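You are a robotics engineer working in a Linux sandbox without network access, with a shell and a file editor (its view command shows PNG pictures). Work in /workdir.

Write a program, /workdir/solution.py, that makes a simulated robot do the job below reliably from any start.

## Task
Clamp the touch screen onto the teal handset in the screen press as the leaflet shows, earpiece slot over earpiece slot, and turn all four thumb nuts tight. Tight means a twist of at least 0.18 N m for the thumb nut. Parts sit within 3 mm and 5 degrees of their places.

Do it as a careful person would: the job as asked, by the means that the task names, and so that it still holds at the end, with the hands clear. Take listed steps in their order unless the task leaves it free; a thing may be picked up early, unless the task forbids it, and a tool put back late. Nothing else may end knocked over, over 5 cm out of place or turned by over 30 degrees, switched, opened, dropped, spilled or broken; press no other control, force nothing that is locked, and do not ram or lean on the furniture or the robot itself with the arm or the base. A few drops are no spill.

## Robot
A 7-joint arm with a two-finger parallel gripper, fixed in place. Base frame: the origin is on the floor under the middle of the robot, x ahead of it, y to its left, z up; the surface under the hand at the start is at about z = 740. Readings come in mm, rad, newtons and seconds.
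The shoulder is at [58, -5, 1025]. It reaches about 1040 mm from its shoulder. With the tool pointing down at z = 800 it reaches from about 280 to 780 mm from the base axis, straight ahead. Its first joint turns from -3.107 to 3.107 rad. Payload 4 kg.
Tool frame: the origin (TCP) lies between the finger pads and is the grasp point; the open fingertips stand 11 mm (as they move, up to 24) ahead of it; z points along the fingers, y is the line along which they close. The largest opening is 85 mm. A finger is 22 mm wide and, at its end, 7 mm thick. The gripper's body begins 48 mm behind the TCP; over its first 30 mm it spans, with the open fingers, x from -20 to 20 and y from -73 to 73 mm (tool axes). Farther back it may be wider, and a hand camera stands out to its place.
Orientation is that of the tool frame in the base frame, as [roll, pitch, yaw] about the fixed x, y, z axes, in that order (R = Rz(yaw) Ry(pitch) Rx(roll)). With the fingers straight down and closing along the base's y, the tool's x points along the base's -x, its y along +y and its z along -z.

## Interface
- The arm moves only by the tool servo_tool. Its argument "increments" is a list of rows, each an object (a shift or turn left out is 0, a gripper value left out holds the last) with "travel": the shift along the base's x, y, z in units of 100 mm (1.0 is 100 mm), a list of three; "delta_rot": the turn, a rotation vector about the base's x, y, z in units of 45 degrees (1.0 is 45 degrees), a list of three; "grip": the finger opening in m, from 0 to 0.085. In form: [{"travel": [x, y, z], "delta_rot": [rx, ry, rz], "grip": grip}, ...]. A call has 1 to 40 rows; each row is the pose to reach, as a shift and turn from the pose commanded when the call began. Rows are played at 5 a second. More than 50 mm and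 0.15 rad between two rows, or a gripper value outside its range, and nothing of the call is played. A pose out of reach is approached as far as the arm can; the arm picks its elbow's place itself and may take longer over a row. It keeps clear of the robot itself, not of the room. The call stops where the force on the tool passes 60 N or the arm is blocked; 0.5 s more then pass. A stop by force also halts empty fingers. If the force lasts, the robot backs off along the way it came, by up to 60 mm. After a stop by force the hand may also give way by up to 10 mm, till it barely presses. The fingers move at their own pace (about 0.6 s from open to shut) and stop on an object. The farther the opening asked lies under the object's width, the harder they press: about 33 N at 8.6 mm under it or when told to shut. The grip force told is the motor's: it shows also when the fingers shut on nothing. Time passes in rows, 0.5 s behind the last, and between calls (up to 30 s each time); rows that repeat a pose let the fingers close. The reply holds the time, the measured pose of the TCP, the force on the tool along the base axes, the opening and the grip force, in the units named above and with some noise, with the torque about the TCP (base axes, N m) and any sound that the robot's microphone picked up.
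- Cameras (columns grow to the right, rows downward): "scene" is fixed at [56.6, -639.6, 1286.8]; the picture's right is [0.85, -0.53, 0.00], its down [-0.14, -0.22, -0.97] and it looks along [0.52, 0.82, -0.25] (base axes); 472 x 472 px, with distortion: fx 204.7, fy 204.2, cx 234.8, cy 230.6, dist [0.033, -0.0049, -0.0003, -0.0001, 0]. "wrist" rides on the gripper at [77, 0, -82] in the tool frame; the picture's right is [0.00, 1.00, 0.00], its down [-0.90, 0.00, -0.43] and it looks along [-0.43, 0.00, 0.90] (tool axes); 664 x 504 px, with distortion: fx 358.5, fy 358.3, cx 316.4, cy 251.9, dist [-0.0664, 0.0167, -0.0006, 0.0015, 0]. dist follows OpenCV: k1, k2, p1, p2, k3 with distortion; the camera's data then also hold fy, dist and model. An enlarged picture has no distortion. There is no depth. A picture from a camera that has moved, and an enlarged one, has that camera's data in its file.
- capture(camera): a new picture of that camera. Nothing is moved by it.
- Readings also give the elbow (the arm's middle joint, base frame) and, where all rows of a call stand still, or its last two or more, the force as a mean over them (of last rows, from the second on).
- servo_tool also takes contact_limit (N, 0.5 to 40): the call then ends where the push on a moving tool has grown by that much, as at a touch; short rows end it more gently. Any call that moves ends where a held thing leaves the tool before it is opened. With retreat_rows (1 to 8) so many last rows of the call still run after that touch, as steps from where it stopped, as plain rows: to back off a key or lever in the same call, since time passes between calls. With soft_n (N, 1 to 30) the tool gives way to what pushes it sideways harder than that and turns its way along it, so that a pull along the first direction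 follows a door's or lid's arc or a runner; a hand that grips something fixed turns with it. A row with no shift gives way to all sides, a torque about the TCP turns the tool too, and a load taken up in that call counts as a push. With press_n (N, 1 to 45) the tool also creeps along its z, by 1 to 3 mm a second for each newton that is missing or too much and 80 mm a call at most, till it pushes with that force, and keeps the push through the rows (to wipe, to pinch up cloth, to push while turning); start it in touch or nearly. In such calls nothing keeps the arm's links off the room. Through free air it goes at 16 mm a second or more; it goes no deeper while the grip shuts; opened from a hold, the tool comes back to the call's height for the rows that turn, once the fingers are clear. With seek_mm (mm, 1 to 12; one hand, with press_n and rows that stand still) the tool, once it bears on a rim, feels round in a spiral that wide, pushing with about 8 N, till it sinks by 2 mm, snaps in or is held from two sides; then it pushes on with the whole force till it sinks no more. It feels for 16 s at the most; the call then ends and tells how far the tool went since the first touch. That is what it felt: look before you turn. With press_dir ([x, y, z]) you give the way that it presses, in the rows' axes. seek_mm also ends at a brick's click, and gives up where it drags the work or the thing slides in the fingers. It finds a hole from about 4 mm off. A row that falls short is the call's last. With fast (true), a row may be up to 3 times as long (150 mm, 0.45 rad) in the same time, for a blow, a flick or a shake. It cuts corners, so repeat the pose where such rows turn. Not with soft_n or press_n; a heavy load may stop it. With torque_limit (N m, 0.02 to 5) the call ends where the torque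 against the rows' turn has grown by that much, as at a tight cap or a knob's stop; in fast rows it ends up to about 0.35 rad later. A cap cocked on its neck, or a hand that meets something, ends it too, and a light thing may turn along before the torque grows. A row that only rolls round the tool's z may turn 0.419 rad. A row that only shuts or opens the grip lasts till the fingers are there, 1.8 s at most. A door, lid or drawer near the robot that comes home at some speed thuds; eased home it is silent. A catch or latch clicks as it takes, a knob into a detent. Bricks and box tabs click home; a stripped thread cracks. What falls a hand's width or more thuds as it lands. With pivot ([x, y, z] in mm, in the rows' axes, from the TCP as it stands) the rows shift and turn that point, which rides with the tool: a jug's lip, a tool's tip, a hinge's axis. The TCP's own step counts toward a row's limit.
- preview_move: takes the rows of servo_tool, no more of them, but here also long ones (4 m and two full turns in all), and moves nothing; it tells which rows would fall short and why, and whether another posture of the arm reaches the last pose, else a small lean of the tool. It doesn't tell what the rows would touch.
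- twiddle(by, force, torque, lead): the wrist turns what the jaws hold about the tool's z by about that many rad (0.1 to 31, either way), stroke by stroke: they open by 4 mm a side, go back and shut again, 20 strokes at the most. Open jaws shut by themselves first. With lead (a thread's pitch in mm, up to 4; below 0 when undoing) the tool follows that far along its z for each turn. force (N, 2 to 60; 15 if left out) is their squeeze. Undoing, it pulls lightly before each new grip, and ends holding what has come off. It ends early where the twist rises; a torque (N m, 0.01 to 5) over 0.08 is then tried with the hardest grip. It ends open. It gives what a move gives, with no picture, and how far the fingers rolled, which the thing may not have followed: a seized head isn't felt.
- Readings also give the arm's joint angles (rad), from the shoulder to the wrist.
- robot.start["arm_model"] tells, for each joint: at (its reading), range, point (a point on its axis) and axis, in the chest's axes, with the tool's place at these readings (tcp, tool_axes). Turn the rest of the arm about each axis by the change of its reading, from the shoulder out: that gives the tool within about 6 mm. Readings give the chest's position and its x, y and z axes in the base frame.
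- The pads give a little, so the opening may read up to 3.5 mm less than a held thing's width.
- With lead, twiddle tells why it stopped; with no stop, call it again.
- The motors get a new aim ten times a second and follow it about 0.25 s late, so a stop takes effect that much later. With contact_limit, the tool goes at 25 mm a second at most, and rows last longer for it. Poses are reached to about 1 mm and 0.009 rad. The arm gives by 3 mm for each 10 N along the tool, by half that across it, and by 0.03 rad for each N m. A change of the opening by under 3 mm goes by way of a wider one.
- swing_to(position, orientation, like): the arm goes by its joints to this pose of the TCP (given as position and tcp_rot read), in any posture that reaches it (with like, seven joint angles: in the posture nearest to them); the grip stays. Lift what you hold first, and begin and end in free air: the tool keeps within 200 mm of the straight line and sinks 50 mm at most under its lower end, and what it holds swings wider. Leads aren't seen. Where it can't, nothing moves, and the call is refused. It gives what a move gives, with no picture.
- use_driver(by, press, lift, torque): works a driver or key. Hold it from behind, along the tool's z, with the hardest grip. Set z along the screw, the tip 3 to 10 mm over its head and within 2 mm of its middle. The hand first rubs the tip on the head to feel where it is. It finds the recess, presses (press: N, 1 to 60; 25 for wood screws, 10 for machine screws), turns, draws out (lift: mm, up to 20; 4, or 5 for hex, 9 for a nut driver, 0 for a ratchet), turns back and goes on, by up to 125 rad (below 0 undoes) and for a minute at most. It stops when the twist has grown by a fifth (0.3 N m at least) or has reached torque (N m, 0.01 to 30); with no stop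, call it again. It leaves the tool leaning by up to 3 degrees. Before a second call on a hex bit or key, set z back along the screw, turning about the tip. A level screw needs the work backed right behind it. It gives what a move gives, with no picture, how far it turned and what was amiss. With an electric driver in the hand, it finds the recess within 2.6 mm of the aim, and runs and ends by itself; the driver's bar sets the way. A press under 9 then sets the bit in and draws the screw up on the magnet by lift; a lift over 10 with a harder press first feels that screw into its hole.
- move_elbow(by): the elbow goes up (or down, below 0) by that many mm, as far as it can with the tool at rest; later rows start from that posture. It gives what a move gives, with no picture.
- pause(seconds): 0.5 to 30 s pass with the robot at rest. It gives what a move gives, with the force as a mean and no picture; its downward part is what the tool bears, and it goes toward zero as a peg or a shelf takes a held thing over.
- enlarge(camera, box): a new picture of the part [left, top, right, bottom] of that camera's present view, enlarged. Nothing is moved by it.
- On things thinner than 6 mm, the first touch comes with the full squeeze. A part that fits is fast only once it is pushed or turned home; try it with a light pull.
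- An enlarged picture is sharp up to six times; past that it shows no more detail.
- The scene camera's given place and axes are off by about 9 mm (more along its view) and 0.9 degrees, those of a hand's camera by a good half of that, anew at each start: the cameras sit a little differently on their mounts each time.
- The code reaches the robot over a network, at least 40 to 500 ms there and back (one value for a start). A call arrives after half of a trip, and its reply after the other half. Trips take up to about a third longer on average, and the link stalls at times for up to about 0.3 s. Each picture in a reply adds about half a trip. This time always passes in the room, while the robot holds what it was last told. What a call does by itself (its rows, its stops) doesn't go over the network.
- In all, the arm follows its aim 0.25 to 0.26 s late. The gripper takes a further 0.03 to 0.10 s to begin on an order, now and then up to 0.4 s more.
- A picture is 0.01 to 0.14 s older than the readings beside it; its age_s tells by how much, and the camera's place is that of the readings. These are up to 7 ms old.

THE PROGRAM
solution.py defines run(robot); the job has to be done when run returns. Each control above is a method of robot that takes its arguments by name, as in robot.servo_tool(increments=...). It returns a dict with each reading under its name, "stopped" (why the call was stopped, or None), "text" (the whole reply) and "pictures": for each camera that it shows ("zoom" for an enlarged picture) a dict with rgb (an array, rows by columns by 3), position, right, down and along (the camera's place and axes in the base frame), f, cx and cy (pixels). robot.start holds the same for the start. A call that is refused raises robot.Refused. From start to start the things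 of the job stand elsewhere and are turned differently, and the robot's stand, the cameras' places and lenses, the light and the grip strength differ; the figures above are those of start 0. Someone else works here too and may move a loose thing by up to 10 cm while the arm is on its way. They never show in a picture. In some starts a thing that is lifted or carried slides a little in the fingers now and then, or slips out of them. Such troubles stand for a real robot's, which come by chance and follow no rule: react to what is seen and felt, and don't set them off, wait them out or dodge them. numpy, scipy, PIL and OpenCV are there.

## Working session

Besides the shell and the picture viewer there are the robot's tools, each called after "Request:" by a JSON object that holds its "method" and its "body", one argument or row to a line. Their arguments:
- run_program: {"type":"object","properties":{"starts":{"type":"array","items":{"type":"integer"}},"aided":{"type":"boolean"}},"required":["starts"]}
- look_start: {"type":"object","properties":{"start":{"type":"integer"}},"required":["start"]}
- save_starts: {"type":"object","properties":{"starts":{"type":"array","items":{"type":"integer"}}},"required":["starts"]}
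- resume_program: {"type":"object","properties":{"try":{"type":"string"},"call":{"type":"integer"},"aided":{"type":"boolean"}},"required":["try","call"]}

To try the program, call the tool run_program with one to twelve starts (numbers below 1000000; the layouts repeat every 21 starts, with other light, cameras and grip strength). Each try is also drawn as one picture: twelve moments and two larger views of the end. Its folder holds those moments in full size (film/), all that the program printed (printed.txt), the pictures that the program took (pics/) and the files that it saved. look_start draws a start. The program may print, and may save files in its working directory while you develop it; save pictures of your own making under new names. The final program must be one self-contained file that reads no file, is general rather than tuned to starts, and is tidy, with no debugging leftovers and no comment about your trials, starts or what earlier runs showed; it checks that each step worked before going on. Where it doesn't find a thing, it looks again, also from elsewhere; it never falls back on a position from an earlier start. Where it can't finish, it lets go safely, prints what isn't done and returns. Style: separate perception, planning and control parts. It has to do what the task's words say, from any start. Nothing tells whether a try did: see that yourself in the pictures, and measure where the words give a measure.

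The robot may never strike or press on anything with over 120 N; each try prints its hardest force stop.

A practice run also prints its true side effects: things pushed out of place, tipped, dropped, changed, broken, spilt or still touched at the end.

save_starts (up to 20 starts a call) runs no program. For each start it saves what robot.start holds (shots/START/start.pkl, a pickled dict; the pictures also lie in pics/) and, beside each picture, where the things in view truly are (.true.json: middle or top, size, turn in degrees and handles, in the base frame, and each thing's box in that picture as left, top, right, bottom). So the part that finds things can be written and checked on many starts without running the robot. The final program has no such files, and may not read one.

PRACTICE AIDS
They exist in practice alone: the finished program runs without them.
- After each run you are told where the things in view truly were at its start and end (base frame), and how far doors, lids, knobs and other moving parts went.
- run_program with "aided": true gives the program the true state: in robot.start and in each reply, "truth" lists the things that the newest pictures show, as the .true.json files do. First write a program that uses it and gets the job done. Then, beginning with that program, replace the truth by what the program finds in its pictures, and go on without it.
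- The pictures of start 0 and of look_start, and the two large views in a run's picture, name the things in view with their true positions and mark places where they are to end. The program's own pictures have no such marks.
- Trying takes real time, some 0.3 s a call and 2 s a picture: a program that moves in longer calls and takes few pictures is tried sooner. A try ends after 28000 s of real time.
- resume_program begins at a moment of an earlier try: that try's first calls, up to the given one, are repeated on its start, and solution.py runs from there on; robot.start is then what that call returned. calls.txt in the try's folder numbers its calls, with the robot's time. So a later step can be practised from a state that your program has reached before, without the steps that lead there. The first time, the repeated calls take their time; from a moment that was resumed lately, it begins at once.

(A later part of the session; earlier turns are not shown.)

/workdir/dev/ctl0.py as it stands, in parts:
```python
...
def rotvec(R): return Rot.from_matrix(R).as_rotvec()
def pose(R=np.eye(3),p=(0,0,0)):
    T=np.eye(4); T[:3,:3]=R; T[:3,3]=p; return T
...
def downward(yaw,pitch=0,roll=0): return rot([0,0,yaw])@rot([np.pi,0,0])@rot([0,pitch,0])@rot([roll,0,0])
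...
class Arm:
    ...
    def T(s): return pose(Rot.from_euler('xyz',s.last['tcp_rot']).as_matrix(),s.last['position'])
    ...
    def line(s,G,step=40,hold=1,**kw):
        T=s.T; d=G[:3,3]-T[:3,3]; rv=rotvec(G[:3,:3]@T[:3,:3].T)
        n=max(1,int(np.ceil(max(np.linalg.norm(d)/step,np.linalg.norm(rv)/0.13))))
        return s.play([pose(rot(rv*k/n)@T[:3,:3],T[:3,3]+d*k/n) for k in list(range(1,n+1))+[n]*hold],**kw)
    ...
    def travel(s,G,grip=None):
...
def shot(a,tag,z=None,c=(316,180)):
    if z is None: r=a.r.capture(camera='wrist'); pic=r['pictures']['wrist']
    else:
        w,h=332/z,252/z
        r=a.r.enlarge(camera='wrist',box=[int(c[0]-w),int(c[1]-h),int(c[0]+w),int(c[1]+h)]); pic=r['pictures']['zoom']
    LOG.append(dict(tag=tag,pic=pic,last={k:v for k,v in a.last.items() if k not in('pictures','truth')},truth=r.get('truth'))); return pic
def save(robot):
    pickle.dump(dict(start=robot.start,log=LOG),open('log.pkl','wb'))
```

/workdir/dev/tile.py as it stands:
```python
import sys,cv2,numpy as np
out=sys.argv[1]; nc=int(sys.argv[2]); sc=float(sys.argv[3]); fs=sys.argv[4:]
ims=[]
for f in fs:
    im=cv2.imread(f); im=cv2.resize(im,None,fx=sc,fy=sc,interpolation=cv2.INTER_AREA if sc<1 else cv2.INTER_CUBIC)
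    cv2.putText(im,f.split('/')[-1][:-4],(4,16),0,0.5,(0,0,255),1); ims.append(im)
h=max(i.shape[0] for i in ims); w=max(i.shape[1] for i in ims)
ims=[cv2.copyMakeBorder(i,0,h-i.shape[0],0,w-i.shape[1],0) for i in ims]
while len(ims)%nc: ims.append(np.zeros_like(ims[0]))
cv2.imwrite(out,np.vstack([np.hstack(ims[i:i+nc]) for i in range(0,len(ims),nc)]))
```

Request:
{"method": "run_program", "body": {
  "starts": [0,3,12,13],
  "aided": true
}}

```text
start 0: the program ran to its end; ended at 34 s after 23 calls; force stops 0; side effects: none; picture: runs/007_start0/film.png
truly, at the start (base frame, mm): press base middle [586.0, 355.0, 779.0], turned -92.0 degrees; alignment mould middle [677.0, 125.0, 759.0], turned 175.0 degrees; glued teal handset middle [491.0, 620.0, 756.0], turned -92.0 degrees; touch screen middle [408.0, 623.0, 754.0], turned -92.0 degrees; silicone pad middle [657.0, 613.0, 756.0], turned -92.0 degrees; pressure plate middle [574.0, 616.0, 758.0], turned -92.0 degrees; clamp bar middle [421.0, 287.0, 746.0], turned -62.0 degrees; clamp bar middle [459.0, 93.0, 751.0], turned 89.0 degrees; nylon collar middle [415.0, -132.0, 744.0], turned -102.0 degrees; nylon collar middle [538.0, -2.0, 749.0], turned 169.0 degrees; nylon collar middle [474.0, 209.0, 748.0], turned 121.0 degrees; nylon collar middle [773.0, 235.0, 744.0], turned 27.0 degrees; thumb nut middle [529.0, -81.0, 746.0], turned 172.0 degrees; thumb nut middle [582.0, -84.0, 746.0], turned 135.0 degrees; thumb nut middle [664.0, -39.0, 751.0], turned 37.0 degrees; thumb nut middle [720.0, 17.0, 746.0], turned -144.0 degrees
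truly, at the end (base frame, mm): press base middle [586.0, 355.0, 779.0], turned -92.0 degrees; alignment mould middle [677.0, 125.0, 759.0], turned 175.0 degrees; glued teal handset middle [491.0, 620.0, 756.0], turned -92.0 degrees; touch screen middle [408.0, 623.0, 754.0], turned -92.0 degrees; silicone pad middle [657.0, 613.0, 756.0], turned -92.0 degrees; pressure plate middle [574.0, 616.0, 758.0], turned -92.0 degrees; clamp bar middle [421.0, 287.0, 746.0], turned -62.0 degrees; clamp bar middle [459.0, 93.0, 751.0], turned 89.0 degrees; nylon collar middle [415.0, -132.0, 744.0], turned -102.0 degrees; nylon collar middle [538.0, -2.0, 749.0], turned 169.0 degrees; thumb nut middle [529.0, -81.0, 746.0], turned 172.0 degrees; thumb nut middle [582.0, -84.0, 746.0], turned 135.0 degrees; thumb nut middle [664.0, -39.0, 751.0], turned 37.0 degrees; thumb nut middle [720.0, 17.0, 746.0], turned -144.0 degrees; orange cloth middle [819.0, 29.0, 757.0], its own corners [[802.0, 2.0, 741.0], [832.0, -61.0, 741.0], [839.0, -32.0, 767.0], [812.0, 16.0, 800.0]], 16% lying open; clamp parts board middle [525.0, 80.0, 742.0], turned -90.0 degrees
[-0.326, 0.414, -0.934, 1.553, 0.339, 1.346, 2.498]
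-5 (array([-0.09,  0.64,  0.  ,  1.13, -0.  ,  1.37,  1.75]), np.float64(623.6587608620599)) [-0.307, 0.689, -0.449, 1.114, 0.283, 1.398, 1.557] 3.1 [ 0.33  0.31 -0.9 ] [1.59 0.   2.06]
  elbow 13.0 [0.084, 0.7, -0.546, 1.119, 0.346, 1.41, 1.52] -> [0.284, 0.644, -0.122, 1.129, 0.075, 1.374, 1.7] 7.7
20 (array([ 0.35,  0.64,  0.  ,  1.13, -0.  ,  1.37,  1.75]), np.float64(623.6587608620599)) [0.284, 0.644, -0.122, 1.129, 0.075, 1.374, 1.7] 7.7 [-1.33 -0.83  0.8 ] [ 0.59 -0.   -3.6 ]
45 (array([ 0.79,  0.64,  0.  ,  1.13, -0.  ,  1.37,  1.75]), np.float64(623.6587608620598)) [0.675, 0.661, -0.223, 1.112, 0.143, 1.384, 1.649] 10.4 [0.62 2.42 0.  ] [ 1.6  -4.    1.73]
70 (array([ 1.22,  0.64,  0.  ,  1.13, -0.  ,  1.37,  1.75]), np.float64(623.6587608620599)) [1.051, 0.661, -0.333, 1.127, 0.202, 1.382, 1.613] 13.1 [-0.43 -2.23  1.6 ] [-1.59  3.   -1.94]
95 (array([ 1.66,  0.64,  0.  ,  1.13, -0.  ,  1.37,  1.75]), np.float64(623.6587608620599)) [1.426, 0.682, -0.464, 1.127, 0.291, 1.388, 1.55] 15.8 [ 0.71 -1.07  0.1 ] [-4.59 -0.01  3.21]
95 (array([ 1.66,  0.5 ,  0.  ,  1.55,  0.  ,  0.66, -0.  ]), np.float64(529.6069976309477)) [1.627, 0.501, -0.044, 1.55, 0.037, 0.653, -0.023] 20.6 [ 0.47  1.32 -1.9 ] [ 0.07 -0.33 -3.57]
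73 (array([1.27, 0.5 , 0.  , 1.55, 0.  , 0.66, 0.  ]), np.float64(529.6069976309477)) [1.307, 0.496, 0.059, 1.555, -0.056, 0.654, 0.045] 23.3 [ 1.75  0.15 -0.9 ] [ 1.44 -0.32  4.61]
51 (array([ 0.89,  0.5 ,  0.  ,  1.55,  0.  ,  0.66, -0.  ]), np.float64(529.6069976309477)) [0.988, 0.489, 0.157, 1.564, -0.147, 0.663, 0.127] 26.0 [-1.29 -1.86  1.4 ] [ 5.66 -0.34 -4.42]
29 (array([ 0.51,  0.5 ,  0.  ,  1.55,  0.  ,  0.66, -0.  ]), np.float64(529.6069976309476)) [0.668, 0.501, 0.244, 1.553, -0.202, 0.67, 0.159] 28.5 [0.78 1.37 0.5 ] [-4.5   0.66  1.95]
7 (array([ 0.12,  0.5 ,  0.  ,  1.55,  0.  ,  0.66, -0.  ]), np.float64(529.6069976309476)) [0.349, 0.501, 0.344, 1.573, -0.288, 0.67, 0.229] 31.2 [-2.25  0.16 -1.3 ] [-2.51 -0.33  1.97]
-15 (array([-0.26,  0.5 ,  0.  ,  1.55,  0.  ,  0.66, -0.  ]), np.float64(529.6069976309476)) [0.024, 0.518, 0.447, 1.555, -0.382, 0.702, 0.304] 33.8 [2.49 0.38 1.  ] [ 3.51 -0.33  0.18]
36.52081561088562

start 3: the program ran to its end; ended at 40 s after 25 calls; force stops 0; side effects: none; picture: runs/007_start3/film.png
truly, at the start (base frame, mm): press base middle [426.0, 531.0, 779.0], turned -43.0 degrees; alignment mould middle [310.0, 382.0, 754.0], turned -112.0 degrees; glued teal handset middle [163.0, 608.0, 756.0], turned -45.0 degrees; touch screen middle [104.0, 549.0, 754.0], turned -45.0 degrees; silicone pad middle [280.0, 726.0, 756.0], turned -45.0 degrees; pressure plate middle [221.0, 667.0, 758.0], turned -45.0 degrees; clamp bar middle [507.0, 336.0, 751.0], turned -31.0 degrees; clamp bar middle [526.0, 140.0, 751.0], turned -161.0 degrees; nylon collar middle [669.0, 107.0, 744.0], turned -47.0 degrees; nylon collar middle [699.0, 250.0, 749.0], turned -64.0 degrees; thumb nut middle [515.0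, 36.0, 746.0], turned -178.0 degrees; thumb nut middle [584.0, 252.0, 751.0], turned 150.0 degrees; thumb nut middle [402.0, 199.0, 751.0], turned 62.0 degrees; clamp parts board middle [546.0, 264.0, 742.0], turned -52.0 degrees
truly, at the end (base frame, mm): press base middle [426.0, 531.0, 779.0], turned -43.0 degrees; alignment mould middle [310.0, 382.0, 754.0], turned -112.0 degrees; glued teal handset middle [163.0, 608.0, 756.0], turned -45.0 degrees; touch screen middle [104.0, 549.0, 754.0], turned -45.0 degrees; silicone pad middle [280.0, 726.0, 756.0], turned -45.0 degrees; pressure plate middle [221.0, 667.0, 758.0], turned -45.0 degrees; clamp bar middle [507.0, 336.0, 751.0], turned -31.0 degrees; clamp bar middle [526.0, 140.0, 751.0], turned -161.0 degrees; nylon collar middle [669.0, 107.0, 744.0], turned -47.0 degrees; nylon collar middle [754.0, 166.0, 744.0], turned 142.0 degrees; thumb nut middle [515.0, 36.0, 746.0], turned -178.0 degrees; thumb nut middle [584.0, 252.0, 751.0], turned 150.0 degrees; thumb nut middle [402.0, 199.0, 751.0], turned 62.0 degrees
.642, 1.55, 1.36]
swing [-0.07  0.34  0.    1.42 -0.    1.37  1.92] clock: 10.8
position: [508.6, -32.2, 1050.5]
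tcp_rot: [3.138, 0.005, 1.852]
ft_force: [-0.5, -0.6, -0.5]
torque: [-0.02, -0.05, -0.02]
width: 85.2
gripper_force: 0.0
joint angles: [-0.063, 0.339, 0.014, 1.429, -0.002, 1.368, 1.929]
elbow: [199.7, -13.2, 1425.3]
chest position: [-0.1, 0.1, 1024.8]
chest axes: [[1.0, 0.0, 0.0], [0.0, 1.0, 0.0], [0.0, 0.0, 1.0]]
-5 (array([-0.09,  0.64,  0.  ,  1.13, -0.  ,  1.37,  1.75]), np.float64(623.6587608620599)) [-0.068, 0.648, 0.051, 1.119, -0.037, 1.382, 1.77] 12.6 [ 0.63 -0.69 -0.3 ] [4.58 7.01 3.05]
20 (array([ 0.35,  0.64,  0.  ,  1.13, -0.  ,  1.37,  1.75]), np.float64(623.6587608620599)) [0.3, 0.641, -0.099, 1.133, 0.063, 1.372, 1.702] 15.0 [-2.73  0.67  0.9 ] [ 1.59 -4.    0.4 ]
45 (array([ 0.79,  0.64,  0.  ,  1.13, -0.  ,  1.37,  1.75]), np.float64(623.6587608620598)) [0.682, 0.667, -0.202, 1.101, 0.124, 1.386, 1.665] 17.5 [ 3.32  3.52 -0.2 ] [ 0.59  3.   -0.27]
70 (array([ 1.22,  0.64,  0.  ,  1.13, -0.  ,  1.37,  1.75]), np.float64(623.6587608620599)) [1.049, 0.658, -0.342, 1.138, 0.215, 1.377, 1.602] 20.1 [-1.13 -3.73  0.6 ] [ 0.59 -3.    0.06]
95 (array([ 1.66,  0.64,  0.  ,  1.13, -0.  ,  1.37,  1.75]), np.float64(623.6587608620599)) [1.435, 0.686, -0.447, 1.121, 0.278, 1.393, 1.56] 22.6 [ 0.11 -0.27 -0.9 ] [0.59 5.   1.21]
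95 (array([ 1.66,  0.5 ,  0.  ,  1.55,  0.  ,  0.66, -0.  ]), np.float64(529.6069976309477)) [1.648, 0.496, -0.017, 1.552, 0.026, 0.66, -0.021] 27.2 [0.17 0.22 0.3 ] [-6.62 -1.33  0.05]
73 (array([1.27, 0.5 , 0.  , 1.55, 0.  , 0.66, 0.  ]), np.float64(529.6069976309477)) [1.318, 0.49, 0.072, 1.559, -0.07, 0.66, 0.063] 29.7 [-1.95 -1.15  0.8 ] [ 4.82 -1.34 -2.64]
51 (array([ 0.89,  0.5 ,  0.  ,  1.55,  0.  ,  0.66, -0.  ]), np.float64(529.6069976309477)) [0.981, 0.503, 0.148, 1.546, -0.131, 0.668, 0.105] 32.3 [ 2.81  0.74 -0.6 ] [-0.56 -3.33  4.64]
29 (array([ 0.51,  0.5 ,  0.  ,  1.55,  0.  ,  0.66, -0.  ]), np.float64(529.6069976309476)) [0.675, 0.499, 0.253, 1.566, -0.215, 0.661, 0.175] 34.9 [-1.22  1.47 -1.8 ] [-2.69  1.69 -6.21]
7 (array([ 0.12,  0.5 ,  0.  ,  1.55,  0.  ,  0.66, -0.  ]), np.float64(529.6069976309476)) [0.344, 0.504, 0.351, 1.567, -0.309, 0.674, 0.25] 37.3 [ 0.85 -1.34 -0.8 ] [1.82 3.67 3.77]
-15 (array([-0.26,  0.5 ,  0.  ,  1.55,  0.  ,  0.66, -0.  ]), np.float64(529.6069976309476)) [0.028, 0.515, 0.459, 1.559, -0.389, 0.707, 0.316] 39.9 [-0.41 -1.92  1.8 ] [ 1.35 -3.33 -1.63]
38.1081907749176

start 12: the program ran to its end; ended at 33 s after 23 calls; force stops 0; side effects: none; picture: runs/007_start12/film.png
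truly, at the start (base frame, mm): press base middle [380.0, 501.0, 779.0], turned -51.0 degrees; alignment mould middle [610.0, 299.0, 759.0], turned -45.0 degrees; glued teal handset middle [113.0, 575.0, 756.0], turned -45.0 degrees; touch screen middle [55.0, 517.0, 754.0], turned -45.0 degrees; silicone pad middle [230.0, 693.0, 756.0], turned -45.0 degrees; pressure plate middle [172.0, 634.0, 758.0], turned -45.0 degrees; clamp bar middle [452.0, 308.0, 751.0], turned -81.0 degrees; clamp bar middle [566.0, 1.0, 749.0], turned -143.0 degrees; nylon collar middle [669.0, 389.0, 744.0], turned -101.0 degrees; nylon collar middle [268.0, 399.0, 744.0], turned -45.0 degrees; nylon collar middle [584.0, 117.0, 749.0], turned 43.0 degrees; nylon collar middle [595.0, 422.0, 744.0], turned -91.0 degrees; thumb nut middle [443.0, 96.0, 751.0], turned 75.0 degrees; thumb nut middle [401.0, 131.0, 751.0], turned -169.0 degrees; thumb nut middle [524.0, 397.0, 750.0], turned 90.0 degrees; thumb nut middle [665.0, 169.0, 749.0], turned -10.0 degrees
truly, at the end (base frame, mm): press base middle [380.0, 501.0, 779.0], turned -51.0 degrees; alignment mould middle [610.0, 299.0, 759.0], turned -45.0 degrees; glued teal handset middle [113.0, 575.0, 756.0], turned -45.0 degrees; touch screen middle [55.0, 517.0, 754.0], turned -45.0 degrees; silicone pad middle [230.0, 693.0, 756.0], turned -45.0 degrees; pressure plate middle [172.0, 634.0, 758.0], turned -45.0 degrees; clamp bar middle [452.0, 308.0, 751.0], turned -81.0 degrees; clamp bar middle [566.0, 1.0, 749.0], turned -143.0 degrees; nylon collar middle [669.0, 389.0, 744.0], turned -101.0 degrees; nylon collar middle [584.0, 117.0, 749.0], turned 43.0 degrees; nylon collar middle [595.0, 422.0, 744.0], turned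 -91.0 degrees; thumb nut middle [443.0, 96.0, 751.0], turned 75.0 degrees; thumb nut middle [401.0, 131.0, 751.0], turned -169.0 degrees; thumb nut middle [524.0, 397.0, 750.0], turned 90.0 degrees; thumb nut middle [665.0, 169.0, 749.0], turned -10.0 degrees
[1.548, 0.367, -0.038, 1.435, 0.014, 1.342, 1.555]
-5 (array([-0.09,  0.64,  0.  ,  1.13, -0.  ,  1.37,  1.75]), np.float64(623.6587608620599)) [0.141, 0.663, 0.471, 1.141, -0.291, 1.4, 1.943] 7.2 [-0.07 -1.79 -0.9 ] [-0.61  5.    7.06]
20 (array([ 0.35,  0.64,  0.  ,  1.13, -0.  ,  1.37,  1.75]), np.float64(623.6587608620599)) [0.513, 0.648, 0.325, 1.138, -0.197, 1.382, 1.88] 9.5 [0.17 0.57 0.1 ] [-1.59 -2.    1.39]
45 (array([ 0.79,  0.64,  0.  ,  1.13, -0.  ,  1.37,  1.75]), np.float64(623.6587608620598)) [0.897, 0.642, 0.229, 1.138, -0.14, 1.374, 1.848] 12.4 [ 0.72 -0.88 -0.3 ] [-1.59  0.   -3.27]
70 (array([ 1.22,  0.64,  0.  ,  1.13, -0.  ,  1.37,  1.75]), np.float64(623.6587608620599)) [1.269, 0.642, 0.093, 1.129, -0.056, 1.374, 1.784] 14.6 [-1.03  0.77  0.1 ] [ 0.59 -0.   -1.94]
95 (array([ 1.66,  0.64,  0.  ,  1.13, -0.  ,  1.37,  1.75]), np.float64(623.6587608620599)) [1.632, 0.641, -0.045, 1.127, 0.026, 1.375, 1.728] 16.8 [-0.09 -1.07  1.2 ] [1.59 0.   1.21]
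95 (array([ 1.66,  0.5 ,  0.  ,  1.55,  0.  ,  0.66, -0.  ]), np.float64(529.6069976309477)) [1.695, 0.494, 0.059, 1.56, -0.045, 0.651, 0.038] 21.2 [ 1.27 -0.18 -0.6 ] [-5.62  1.67  0.06]
73 (array([1.27, 0.5 , 0.  , 1.55, 0.  , 0.66, 0.  ]), np.float64(529.6069976309477)) [1.342, 0.494, 0.113, 1.559, -0.11, 0.658, 0.094] 24.1 [ 0.05 -0.55 -0.2 ] [ 4.4   0.66 -1.73]
51 (array([ 0.89,  0.5 ,  0.  ,  1.55,  0.  ,  0.66, -0.  ]), np.float64(529.6069976309477)) [1.033, 0.497, 0.222, 1.555, -0.201, 0.672, 0.162] 26.3 [-1.49  1.54  0.4 ] [ 6.54 -1.33  0.11]
29 (array([ 0.51,  0.5 ,  0.  ,  1.55,  0.  ,  0.66, -0.  ]), np.float64(529.6069976309476)) [0.724, 0.503, 0.339, 1.567, -0.29, 0.672, 0.236] 28.5 [ 0.28 -1.13 -0.9 ] [-0.81  1.67 -1.68]
7 (array([ 0.12,  0.5 ,  0.  ,  1.55,  0.  ,  0.66, -0.  ]), np.float64(529.6069976309476)) [0.414, 0.515, 0.449, 1.566, -0.374, 0.689, 0.291] 30.8 [ 0.45  0.76 -0.1 ] [-3.78  1.66  4.69]
-15 (array([-0.26,  0.5 ,  0.  ,  1.55,  0.  ,  0.66, -0.  ]), np.float64(529.6069976309476)) [0.061, 0.522, 0.506, 1.564, -0.429, 0.71, 0.34] 33.0 [-0.11  0.48  0.9 ] [ 2.66 -1.33  2.  ]
33.7364661693573

start 13: the program ran to its end; ended at 34 s after 27 calls; force stops 0; side effects: none; picture: runs/007_start13/film.png
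truly, at the start (base frame, mm): press base middle [423.0, 572.0, 779.0], turned -105.0 degrees; alignment mould middle [646.0, 405.0, 759.0], turned -45.0 degrees; glued teal handset middle [146.0, 682.0, 756.0], turned -38.0 degrees; touch screen middle [95.0, 617.0, 754.0], turned -38.0 degrees; silicone pad middle [247.0, 814.0, 756.0], turned -38.0 degrees; pressure plate middle [196.0, 748.0, 758.0], turned -38.0 degrees; clamp bar middle [548.0, 377.0, 751.0], turned -162.0 degrees; clamp bar middle [459.0, 265.0, 751.0], turned -20.0 degrees; nylon collar middle [384.0, 382.0, 744.0], turned 60.0 degrees; nylon collar middle [696.0, 218.0, 744.0], turned -100.0 degrees; nylon collar middle [342.0, 428.0, 744.0], turned -70.0 degrees; nylon collar middle [631.0, 568.0, 744.0], turned -2.0 degrees; thumb nut middle [560.0, 135.0, 749.0], turned -135.0 degrees; thumb nut middle [569.0, 268.0, 751.0], turned 110.0 degrees; thumb nut middle [723.0, 299.0, 749.0], turned 141.0 degrees; thumb nut middle [455.0, 153.0, 746.0], turned -137.0 degrees
truly, at the end (base frame, mm): press base middle [423.0, 572.0, 779.0], turned -105.0 degrees; alignment mould middle [646.0, 405.0, 759.0], turned -45.0 degrees; glued teal handset middle [146.0, 682.0, 756.0], turned -38.0 degrees; touch screen middle [95.0, 617.0, 754.0], turned -38.0 degrees; silicone pad middle [247.0, 814.0, 756.0], turned -38.0 degrees; pressure plate middle [196.0, 748.0, 758.0], turned -38.0 degrees; clamp bar middle [548.0, 377.0, 751.0], turned -162.0 degrees; clamp bar middle [459.0, 265.0, 751.0], turned -20.0 degrees; thumb nut middle [560.0, 135.0, 749.0], turned -135.0 degrees; thumb nut middle [569.0, 268.0, 751.0], turned 110.0 degrees; thumb nut middle [455.0, 153.0, 746.0], turned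 -137.0 degrees
.75]), np.float64(623.6587608620599)) [-0.3, 0.681, -0.429, 1.121, 0.272, 1.393, 1.569] 4.8 [-1.07 -0.99  0.4 ] [-0.59 -2.   -1.94]
  elbow 14.0 [0.101, 0.703, -0.527, 1.112, 0.337, 1.41, 1.517] -> [0.147, 0.682, -0.419, 1.115, 0.264, 1.395, 1.564] 8.2
20 (array([ 0.35,  0.64,  0.  ,  1.13, -0.  ,  1.37,  1.75]), np.float64(623.6587608620599)) [0.147, 0.682, -0.419, 1.115, 0.264, 1.395, 1.564] 8.2 [-0.83  2.27 -0.6 ] [ 1.6 -2.   3.4]
  elbow 14.0 [0.525, 0.703, -0.524, 1.105, 0.333, 1.414, 1.532] -> [0.593, 0.677, -0.372, 1.112, 0.232, 1.393, 1.597] 11.6
45 (array([ 0.79,  0.64,  0.  ,  1.13, -0.  ,  1.37,  1.75]), np.float64(623.6587608620598)) [0.593, 0.677, -0.372, 1.112, 0.232, 1.393, 1.597] 11.6 [ 3.12 -2.28  0.4 ] [1.59 2.   3.73]
  elbow 12.0 [0.981, 0.691, -0.494, 1.121, 0.311, 1.401, 1.545] -> [1.016, 0.675, -0.412, 1.124, 0.258, 1.389, 1.58] 14.9
70 (array([ 1.22,  0.64,  0.  ,  1.13, -0.  ,  1.37,  1.75]), np.float64(623.6587608620599)) [1.016, 0.675, -0.412, 1.124, 0.258, 1.389, 1.58] 14.9 [ 0.07 -1.43  0.  ] [ 0.59 -0.   -4.94]
  elbow 14.0 [1.407, 0.698, -0.531, 1.117, 0.34, 1.407, 1.513] -> [1.468, 0.674, -0.391, 1.122, 0.248, 1.388, 1.574] 18.2
95 (array([ 1.66,  0.64,  0.  ,  1.13, -0.  ,  1.37,  1.75]), np.float64(623.6587608620599)) [1.468, 0.674, -0.391, 1.122, 0.248, 1.388, 1.574] 18.2 [-2.49 -0.57  0.4 ] [-1.59 -2.    3.21]
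95 (array([ 1.66,  0.5 ,  0.  ,  1.55,  0.  ,  0.66, -0.  ]), np.float64(529.6069976309477)) [1.662, 0.501, 0.016, 1.546, -0.019, 0.656, 0.023] 22.6 [ 1.27  2.82 -0.7 ] [0.57 1.67 0.06]
73 (array([1.27, 0.5 , 0.  , 1.55, 0.  , 0.66, 0.  ]), np.float64(529.6069976309477)) [1.34, 0.494, 0.108, 1.552, -0.101, 0.663, 0.086] 24.9 [0.85 0.65 1.6 ] [1.55 1.67 0.08]
51 (array([ 0.89,  0.5 ,  0.  ,  1.55,  0.  ,  0.66, -0.  ]), np.float64(529.6069976309477)) [1.026, 0.499, 0.211, 1.56, -0.183, 0.661, 0.154] 27.1 [-0.49  0.24 -2.2 ] [ 0.47 -1.33 -4.43]
29 (array([ 0.51,  0.5 ,  0.  ,  1.55,  0.  ,  0.66, -0.  ]), np.float64(529.6069976309476)) [0.717, 0.499, 0.323, 1.564, -0.265, 0.677, 0.208] 29.3 [-0.62 -1.03  1.  ] [-5.77 -0.34  4.66]
7 (array([ 0.12,  0.5 ,  0.  ,  1.55,  0.  ,  0.66, -0.  ]), np.float64(529.6069976309476)) [0.389, 0.511, 0.414, 1.567, -0.358, 0.682, 0.29] 31.4 [ 0.15  0.66 -0.4 ] [ 2.21  1.67 -3.47]
-15 (array([-0.26,  0.5 ,  0.  ,  1.55,  0.  ,  0.66, -0.  ]), np.float64(529.6069976309476)) [0.061, 0.527, 0.508, 1.559, -0.44, 0.712, 0.351] 33.6 [ 1.89  0.18 -0.3 ] [ 5.51 -1.33  0.19]
35.30028486251831
```

```bash
cd /workdir; ls -la --time-style=full-iso runs/007_start*/log.pkl; python3 dev/tile.py view/a.png 4 0.75 runs/007_start13/pics/*wrist.png; cat runs/007_start3/printed.txt | head -3
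```

```text
-rw-r--r-- 1 agent agent 12762131 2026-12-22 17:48:03.737946202 +0000 runs/007_start0/log.pkl
-rw-r--r-- 1 agent agent 12762951 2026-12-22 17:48:00.961946326 +0000 runs/007_start12/log.pkl
-rw-r--r-- 1 agent agent 12759296 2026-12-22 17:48:04.549946165 +0000 runs/007_start13/log.pkl
-rw-r--r-- 1 agent agent 12761556 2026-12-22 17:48:05.357946129 +0000 runs/007_start3/log.pkl
[2.224, -0.836, 1.419, 1.517, 0.836, 1.719, 2.426]
[2.279, -0.654, 1.761, 1.45, 0.642, 1.55, 1.36]
swing [-0.07  0.34  0.    1.42 -0.    1.37  1.92] clock: 10.8
```

View /workdir/view/a.png

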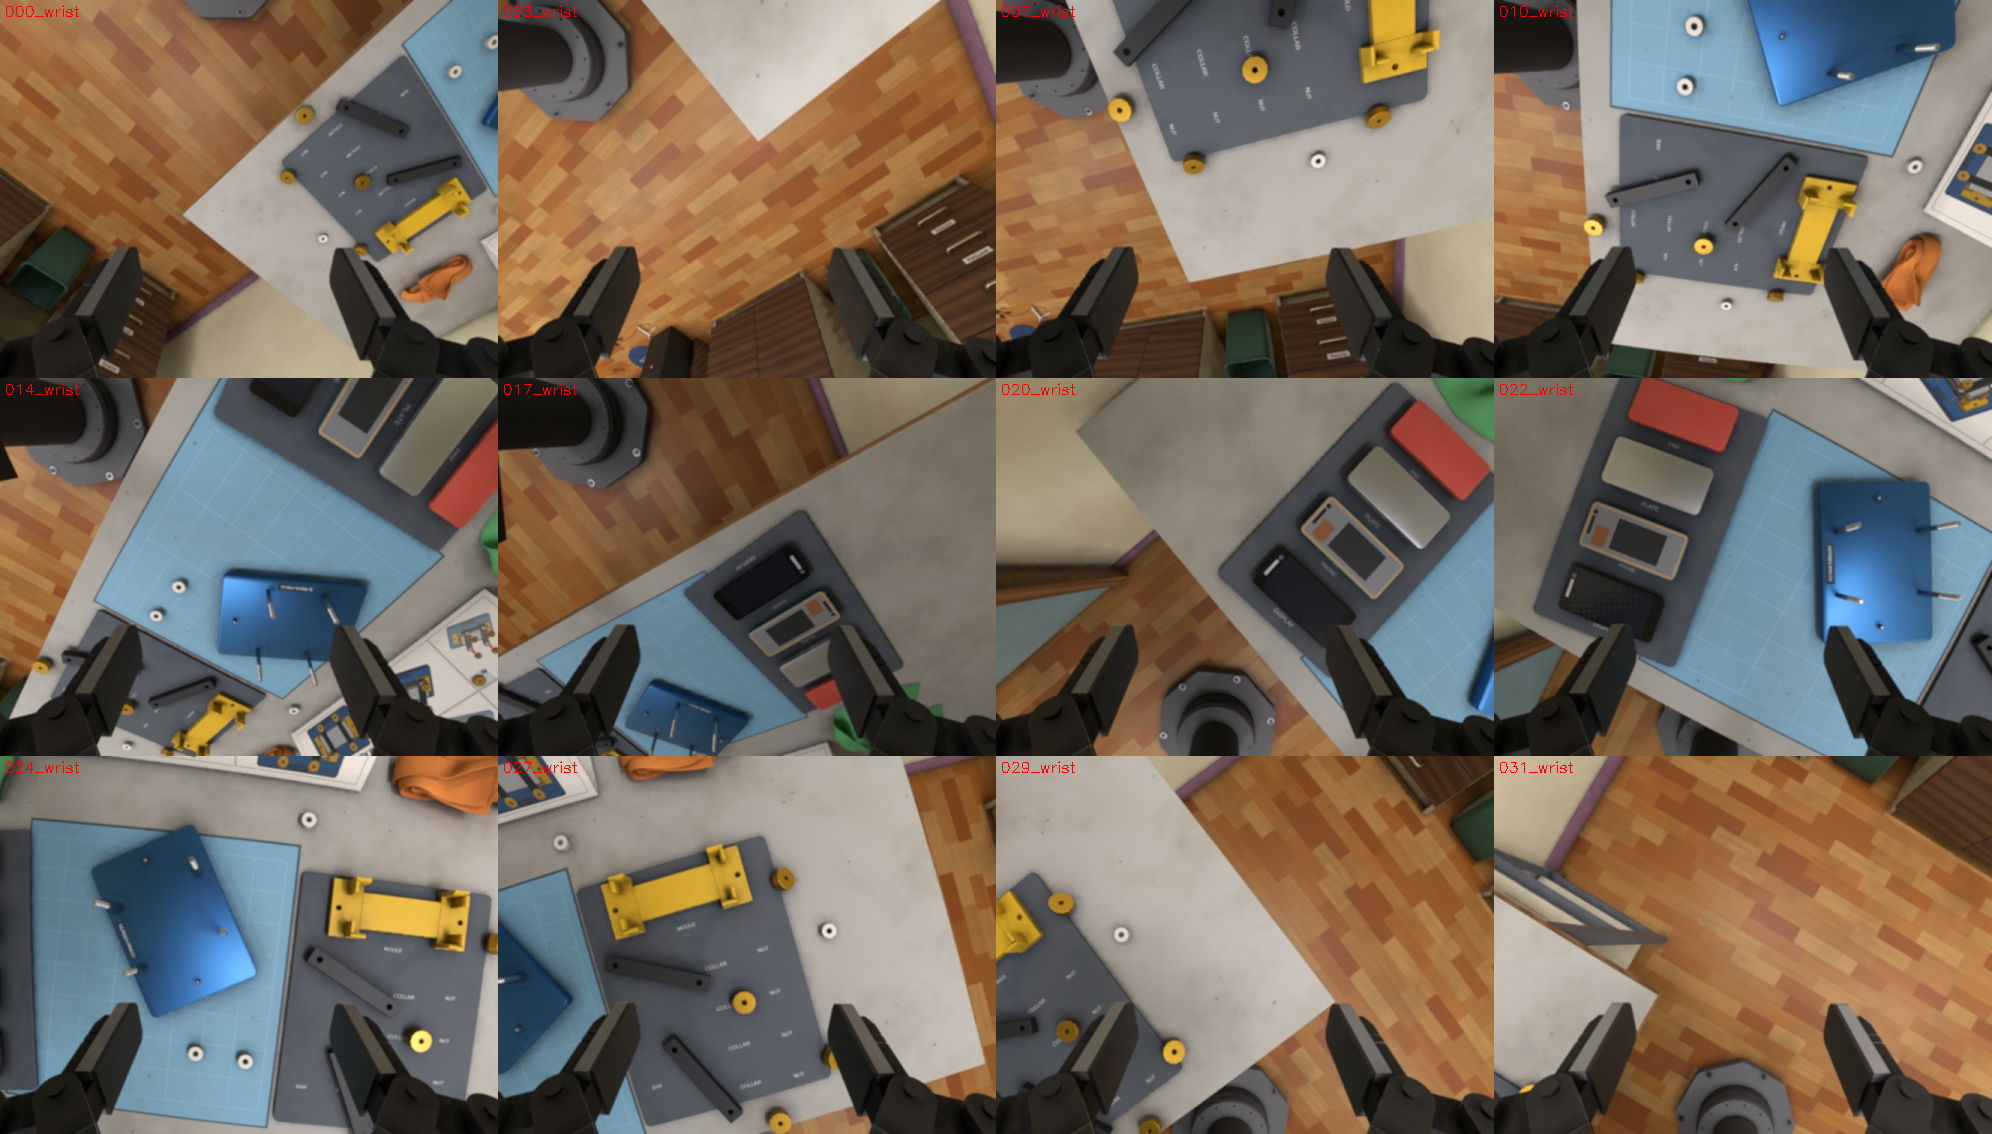

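```bash
cd /workdir; cp dev/ctl0.py solution.py; cat >> solution.py <<'E'
def run(robot):
    a=Arm(robot); r=np.radians
    G=pose(downward(r(60)),[450,470,850]); a.travel(G)
    def rel(d,hold=1,rv=(0,0,0),n=1,**kw):
        p0=a.T
        rows=[{'travel':[x/100*k/n for x in d],'delta_rot':[x/(np.pi/4)*k/n for x in rv]} for k in list(range(1,n+1))+[n]*hold]
        a.last=robot.servo_tool(increments=rows,**kw)
        print(d,rv,hold,kw,'->',a.T[:3,3]-p0[:3,3],rotvec(a.T[:3,:3]@p0[:3,:3].T)*1000,a.last['position'],a.last['stopped'],a.last['ft_force'],a.last.get('mean force'),a.last['clock'])
    for d in ([0,0,0],[0,0,0],[.3,0,0],[.3,0,0],[-.3,0,0],[0,1,0],[0,-1,0],[0,0,-3],[0,0,-3],[0,0,-10],[0,0,-10],[0,0,26],[10,0,0],[-10,0,0],[30,0,0],[-30,0,0],[0,0,0]):
        rel(d)
    rel([0,0,0],rv=(.003,0,0)); rel([0,0,0],rv=(0,0,.01)); rel([0,0,-30],hold=0); rel([0,0,0]); rel([0,0,30],hold=0); rel([0,0,0])
    for k in range(5):
        a.line(G); print('iter',a.T[:3,3]-G[:3,3],rotvec(G[:3,:3].T@a.T[:3,:3])*1000)
    for g in (0,18,28,44,58,70,85):
        a.line(pose(downward(r(60)),[450,470,772]),grip=g,hold=4)
        p=shot(a,'fing%d'%g); print(g,a.last['width'],a.last['position'],p['position'])
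        rel([0,0,-25],hold=0,n=12,contact_limit=3)
        a.last=robot.pause(seconds=0.5); print('   pause',a.last['position'],a.last['mean force'],a.last['width'])
        if g in (0,28):
            for k in range(3): rel([0,0,-1],hold=2)
            p=shot(a,'press'); print(p['position'],a.last['text'])
        rel([0,0,15])
    save(robot)
E
```

```text
(no output)
```

Request:
{"method": "run_program", "body": {
  "starts": [0],
  "aided": true
}}

```text
start 0: the program ran to its end; ended at 94 s after 72 calls; force stops 0; side effects: none; picture: runs/008_start0/film.png
truly, at the start (base frame, mm): press base middle [586.0, 355.0, 779.0], turned -92.0 degrees; alignment mould middle [677.0, 125.0, 759.0], turned 175.0 degrees; glued teal handset middle [491.0, 620.0, 756.0], turned -92.0 degrees; touch screen middle [408.0, 623.0, 754.0], turned -92.0 degrees; silicone pad middle [657.0, 613.0, 756.0], turned -92.0 degrees; pressure plate middle [574.0, 616.0, 758.0], turned -92.0 degrees; clamp bar middle [421.0, 287.0, 746.0], turned -62.0 degrees; clamp bar middle [459.0, 93.0, 751.0], turned 89.0 degrees; nylon collar middle [415.0, -132.0, 744.0], turned -102.0 degrees; nylon collar middle [538.0, -2.0, 749.0], turned 169.0 degrees; nylon collar middle [474.0, 209.0, 748.0], turned 121.0 degrees; nylon collar middle [773.0, 235.0, 744.0], turned 27.0 degrees; thumb nut middle [529.0, -81.0, 746.0], turned 172.0 degrees; thumb nut middle [582.0, -84.0, 746.0], turned 135.0 degrees; thumb nut middle [664.0, -39.0, 751.0], turned 37.0 degrees; thumb nut middle [720.0, 17.0, 746.0], turned -144.0 degrees
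truly, at the end (base frame, mm): press base middle [586.0, 355.0, 779.0], turned -92.0 degrees; alignment mould middle [677.0, 125.0, 759.0], turned 175.0 degrees; glued teal handset middle [491.0, 620.0, 756.0], turned -92.0 degrees; touch screen middle [408.0, 623.0, 754.0], turned -92.0 degrees; silicone pad middle [657.0, 613.0, 756.0], turned -92.0 degrees; pressure plate middle [574.0, 616.0, 758.0], turned -92.0 degrees; clamp bar middle [421.0, 287.0, 746.0], turned -62.0 degrees; clamp bar middle [459.0, 93.0, 751.0], turned 89.0 degrees; nylon collar middle [415.0, -132.0, 744.0], turned -102.0 degrees; thumb nut middle [529.0, -81.0, 746.0], turned 172.0 degrees; thumb nut middle [582.0, -84.0, 746.0], turned 135.0 degrees; thumb nut middle [664.0, -39.0, 751.0], turned 37.0 degrees; thumb nut middle [720.0, 17.0, 746.0], turned -144.0 degrees; layer parts board middle [526.0, 618.0, 746.0], turned -92.0 degrees; clamp parts board middle [525.0, 80.0, 742.0], turned -90.0 degrees; green cloth middle [815.0, 688.0, 757.0], its own corners [[820.0, 797.0, 741.0], [856.0, 674.0, 748.0], [807.0, 635.0, 783.0], [736.0, 771.0, 741.0]], 35% lying open
an force: [-0.93, -1.53, 5.53]
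torque: [-0.08, -0.05, -0.04]
width: 27.7
gripper_force: 0.1
joint angles: [0.773, 1.016, -0.218, 1.171, 0.222, 0.977, 0.031]
elbow: [318.5, 245.8, 1247.4]
joints allow a turn about the tool's z of: [3.665, -3.491]
chest position: [-0.2, -0.1, 1024.8]
chest axes: [[1.0, 0.0, 0.0001], [0.0, 1.0, 0.0001], [-0.0001, -0.0001, 1.0]]
[0, 0, 15] (0, 0, 0) 1 {} -> [ 0.9  0.6 11.7] [ 2.    3.46 -0.01] [451.3, 471.3, 775.2] None [-0.6, 0.5, 0.6] None 65.2
44 44.0 [450.0, 470.0, 773.0] [488.4 537.  854.6]
[0, 0, -25] (0, 0, 0) 0 {'contact_limit': 3} -> [ -0.9   0.3 -11. ] [0. 0. 0.] [449.1, 470.3, 762.0] stopped in row 7: the force on the tool changed by as much as was asked; the commanded pose now lies on the row's line, as far along as the tool got [-0.6, -0.7, -0.2] None 69.5
   pause [449.1, 470.5, 762.0] [0.1, 0.11, -0.09] 44.0
[0, 0, 15] (0, 0, 0) 1 {} -> [ 1.1 -0.6 14.4] [ 1.73 -1.   -0.  ] [450.2, 469.9, 776.4] None [0.2, 0.0, -0.1] None 72.0
58 58.0 [449.4, 470.2, 772.2] [487.8 537.7 854.2]
[0, 0, -25] (0, 0, 0) 0 {'contact_limit': 3} -> [ -0.2  -0.8 -12.6] [1.   1.73 2.  ] [449.2, 469.4, 759.6] stopped in row 9: the force on the tool changed by as much as was asked; the commanded pose now lies on the row's line, as far along as the tool got [0.1, 0.1, 0.1] None 76.7
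   pause [449.3, 469.4, 759.6] [-0.18, 0.08, 0.24] 58.0
[0, 0, 15] (0, 0, 0) 1 {} -> [ 0.2  0.1 13.6] [0. 0. 0.] [449.5, 469.5, 773.2] None [0.8, 0.2, 0.2] None 79.1
70 70.3 [450.2, 470.4, 772.2] [489.4 537.1 854.1]
[0, 0, -25] (0, 0, 0) 0 {'contact_limit': 3} -> [ -0.5  -0.6 -15.7] [0. 0. 0.] [449.7, 469.8, 756.5] stopped in row 10: the force on the tool changed by as much as was asked; the commanded pose now lies on the row's line, as far along as the tool got [0.0, -0.3, 1.7] None 83.9
   pause [449.8, 469.9, 756.6] [0.04, -0.42, 0.27] 70.3
[0, 0, 15] (0, 0, 0) 1 {} -> [-0.1  0.6 15.1] [ 1.73 -1.    2.  ] [449.7, 470.5, 771.7] None [-1.2, 0.3, 0.2] None 86.3
85 84.6 [450.5, 469.9, 771.6] [489.1 537.2 853.4]
[0, 0, -25] (0, 0, 0) 0 {'contact_limit': 3} -> [ -0.4  -0.6 -20.5] [1.   1.73 0.  ] [450.1, 469.3, 751.1] stopped in row 12: the force on the tool changed by as much as was asked; the commanded pose now lies on the row's line, as far along as the tool got [-0.4, -0.2, 0.8] None 91.8
   pause [450.2, 469.5, 751.1] [-0.02, -0.35, 0.26] 84.5
[0, 0, 15] (0, 0, 0) 1 {} -> [ 0.1  0.2 14.1] [-1.   -1.73 -0.  ] [450.3, 469.7, 765.2] None [-0.4, 0.7, -0.5] None 94.2
```

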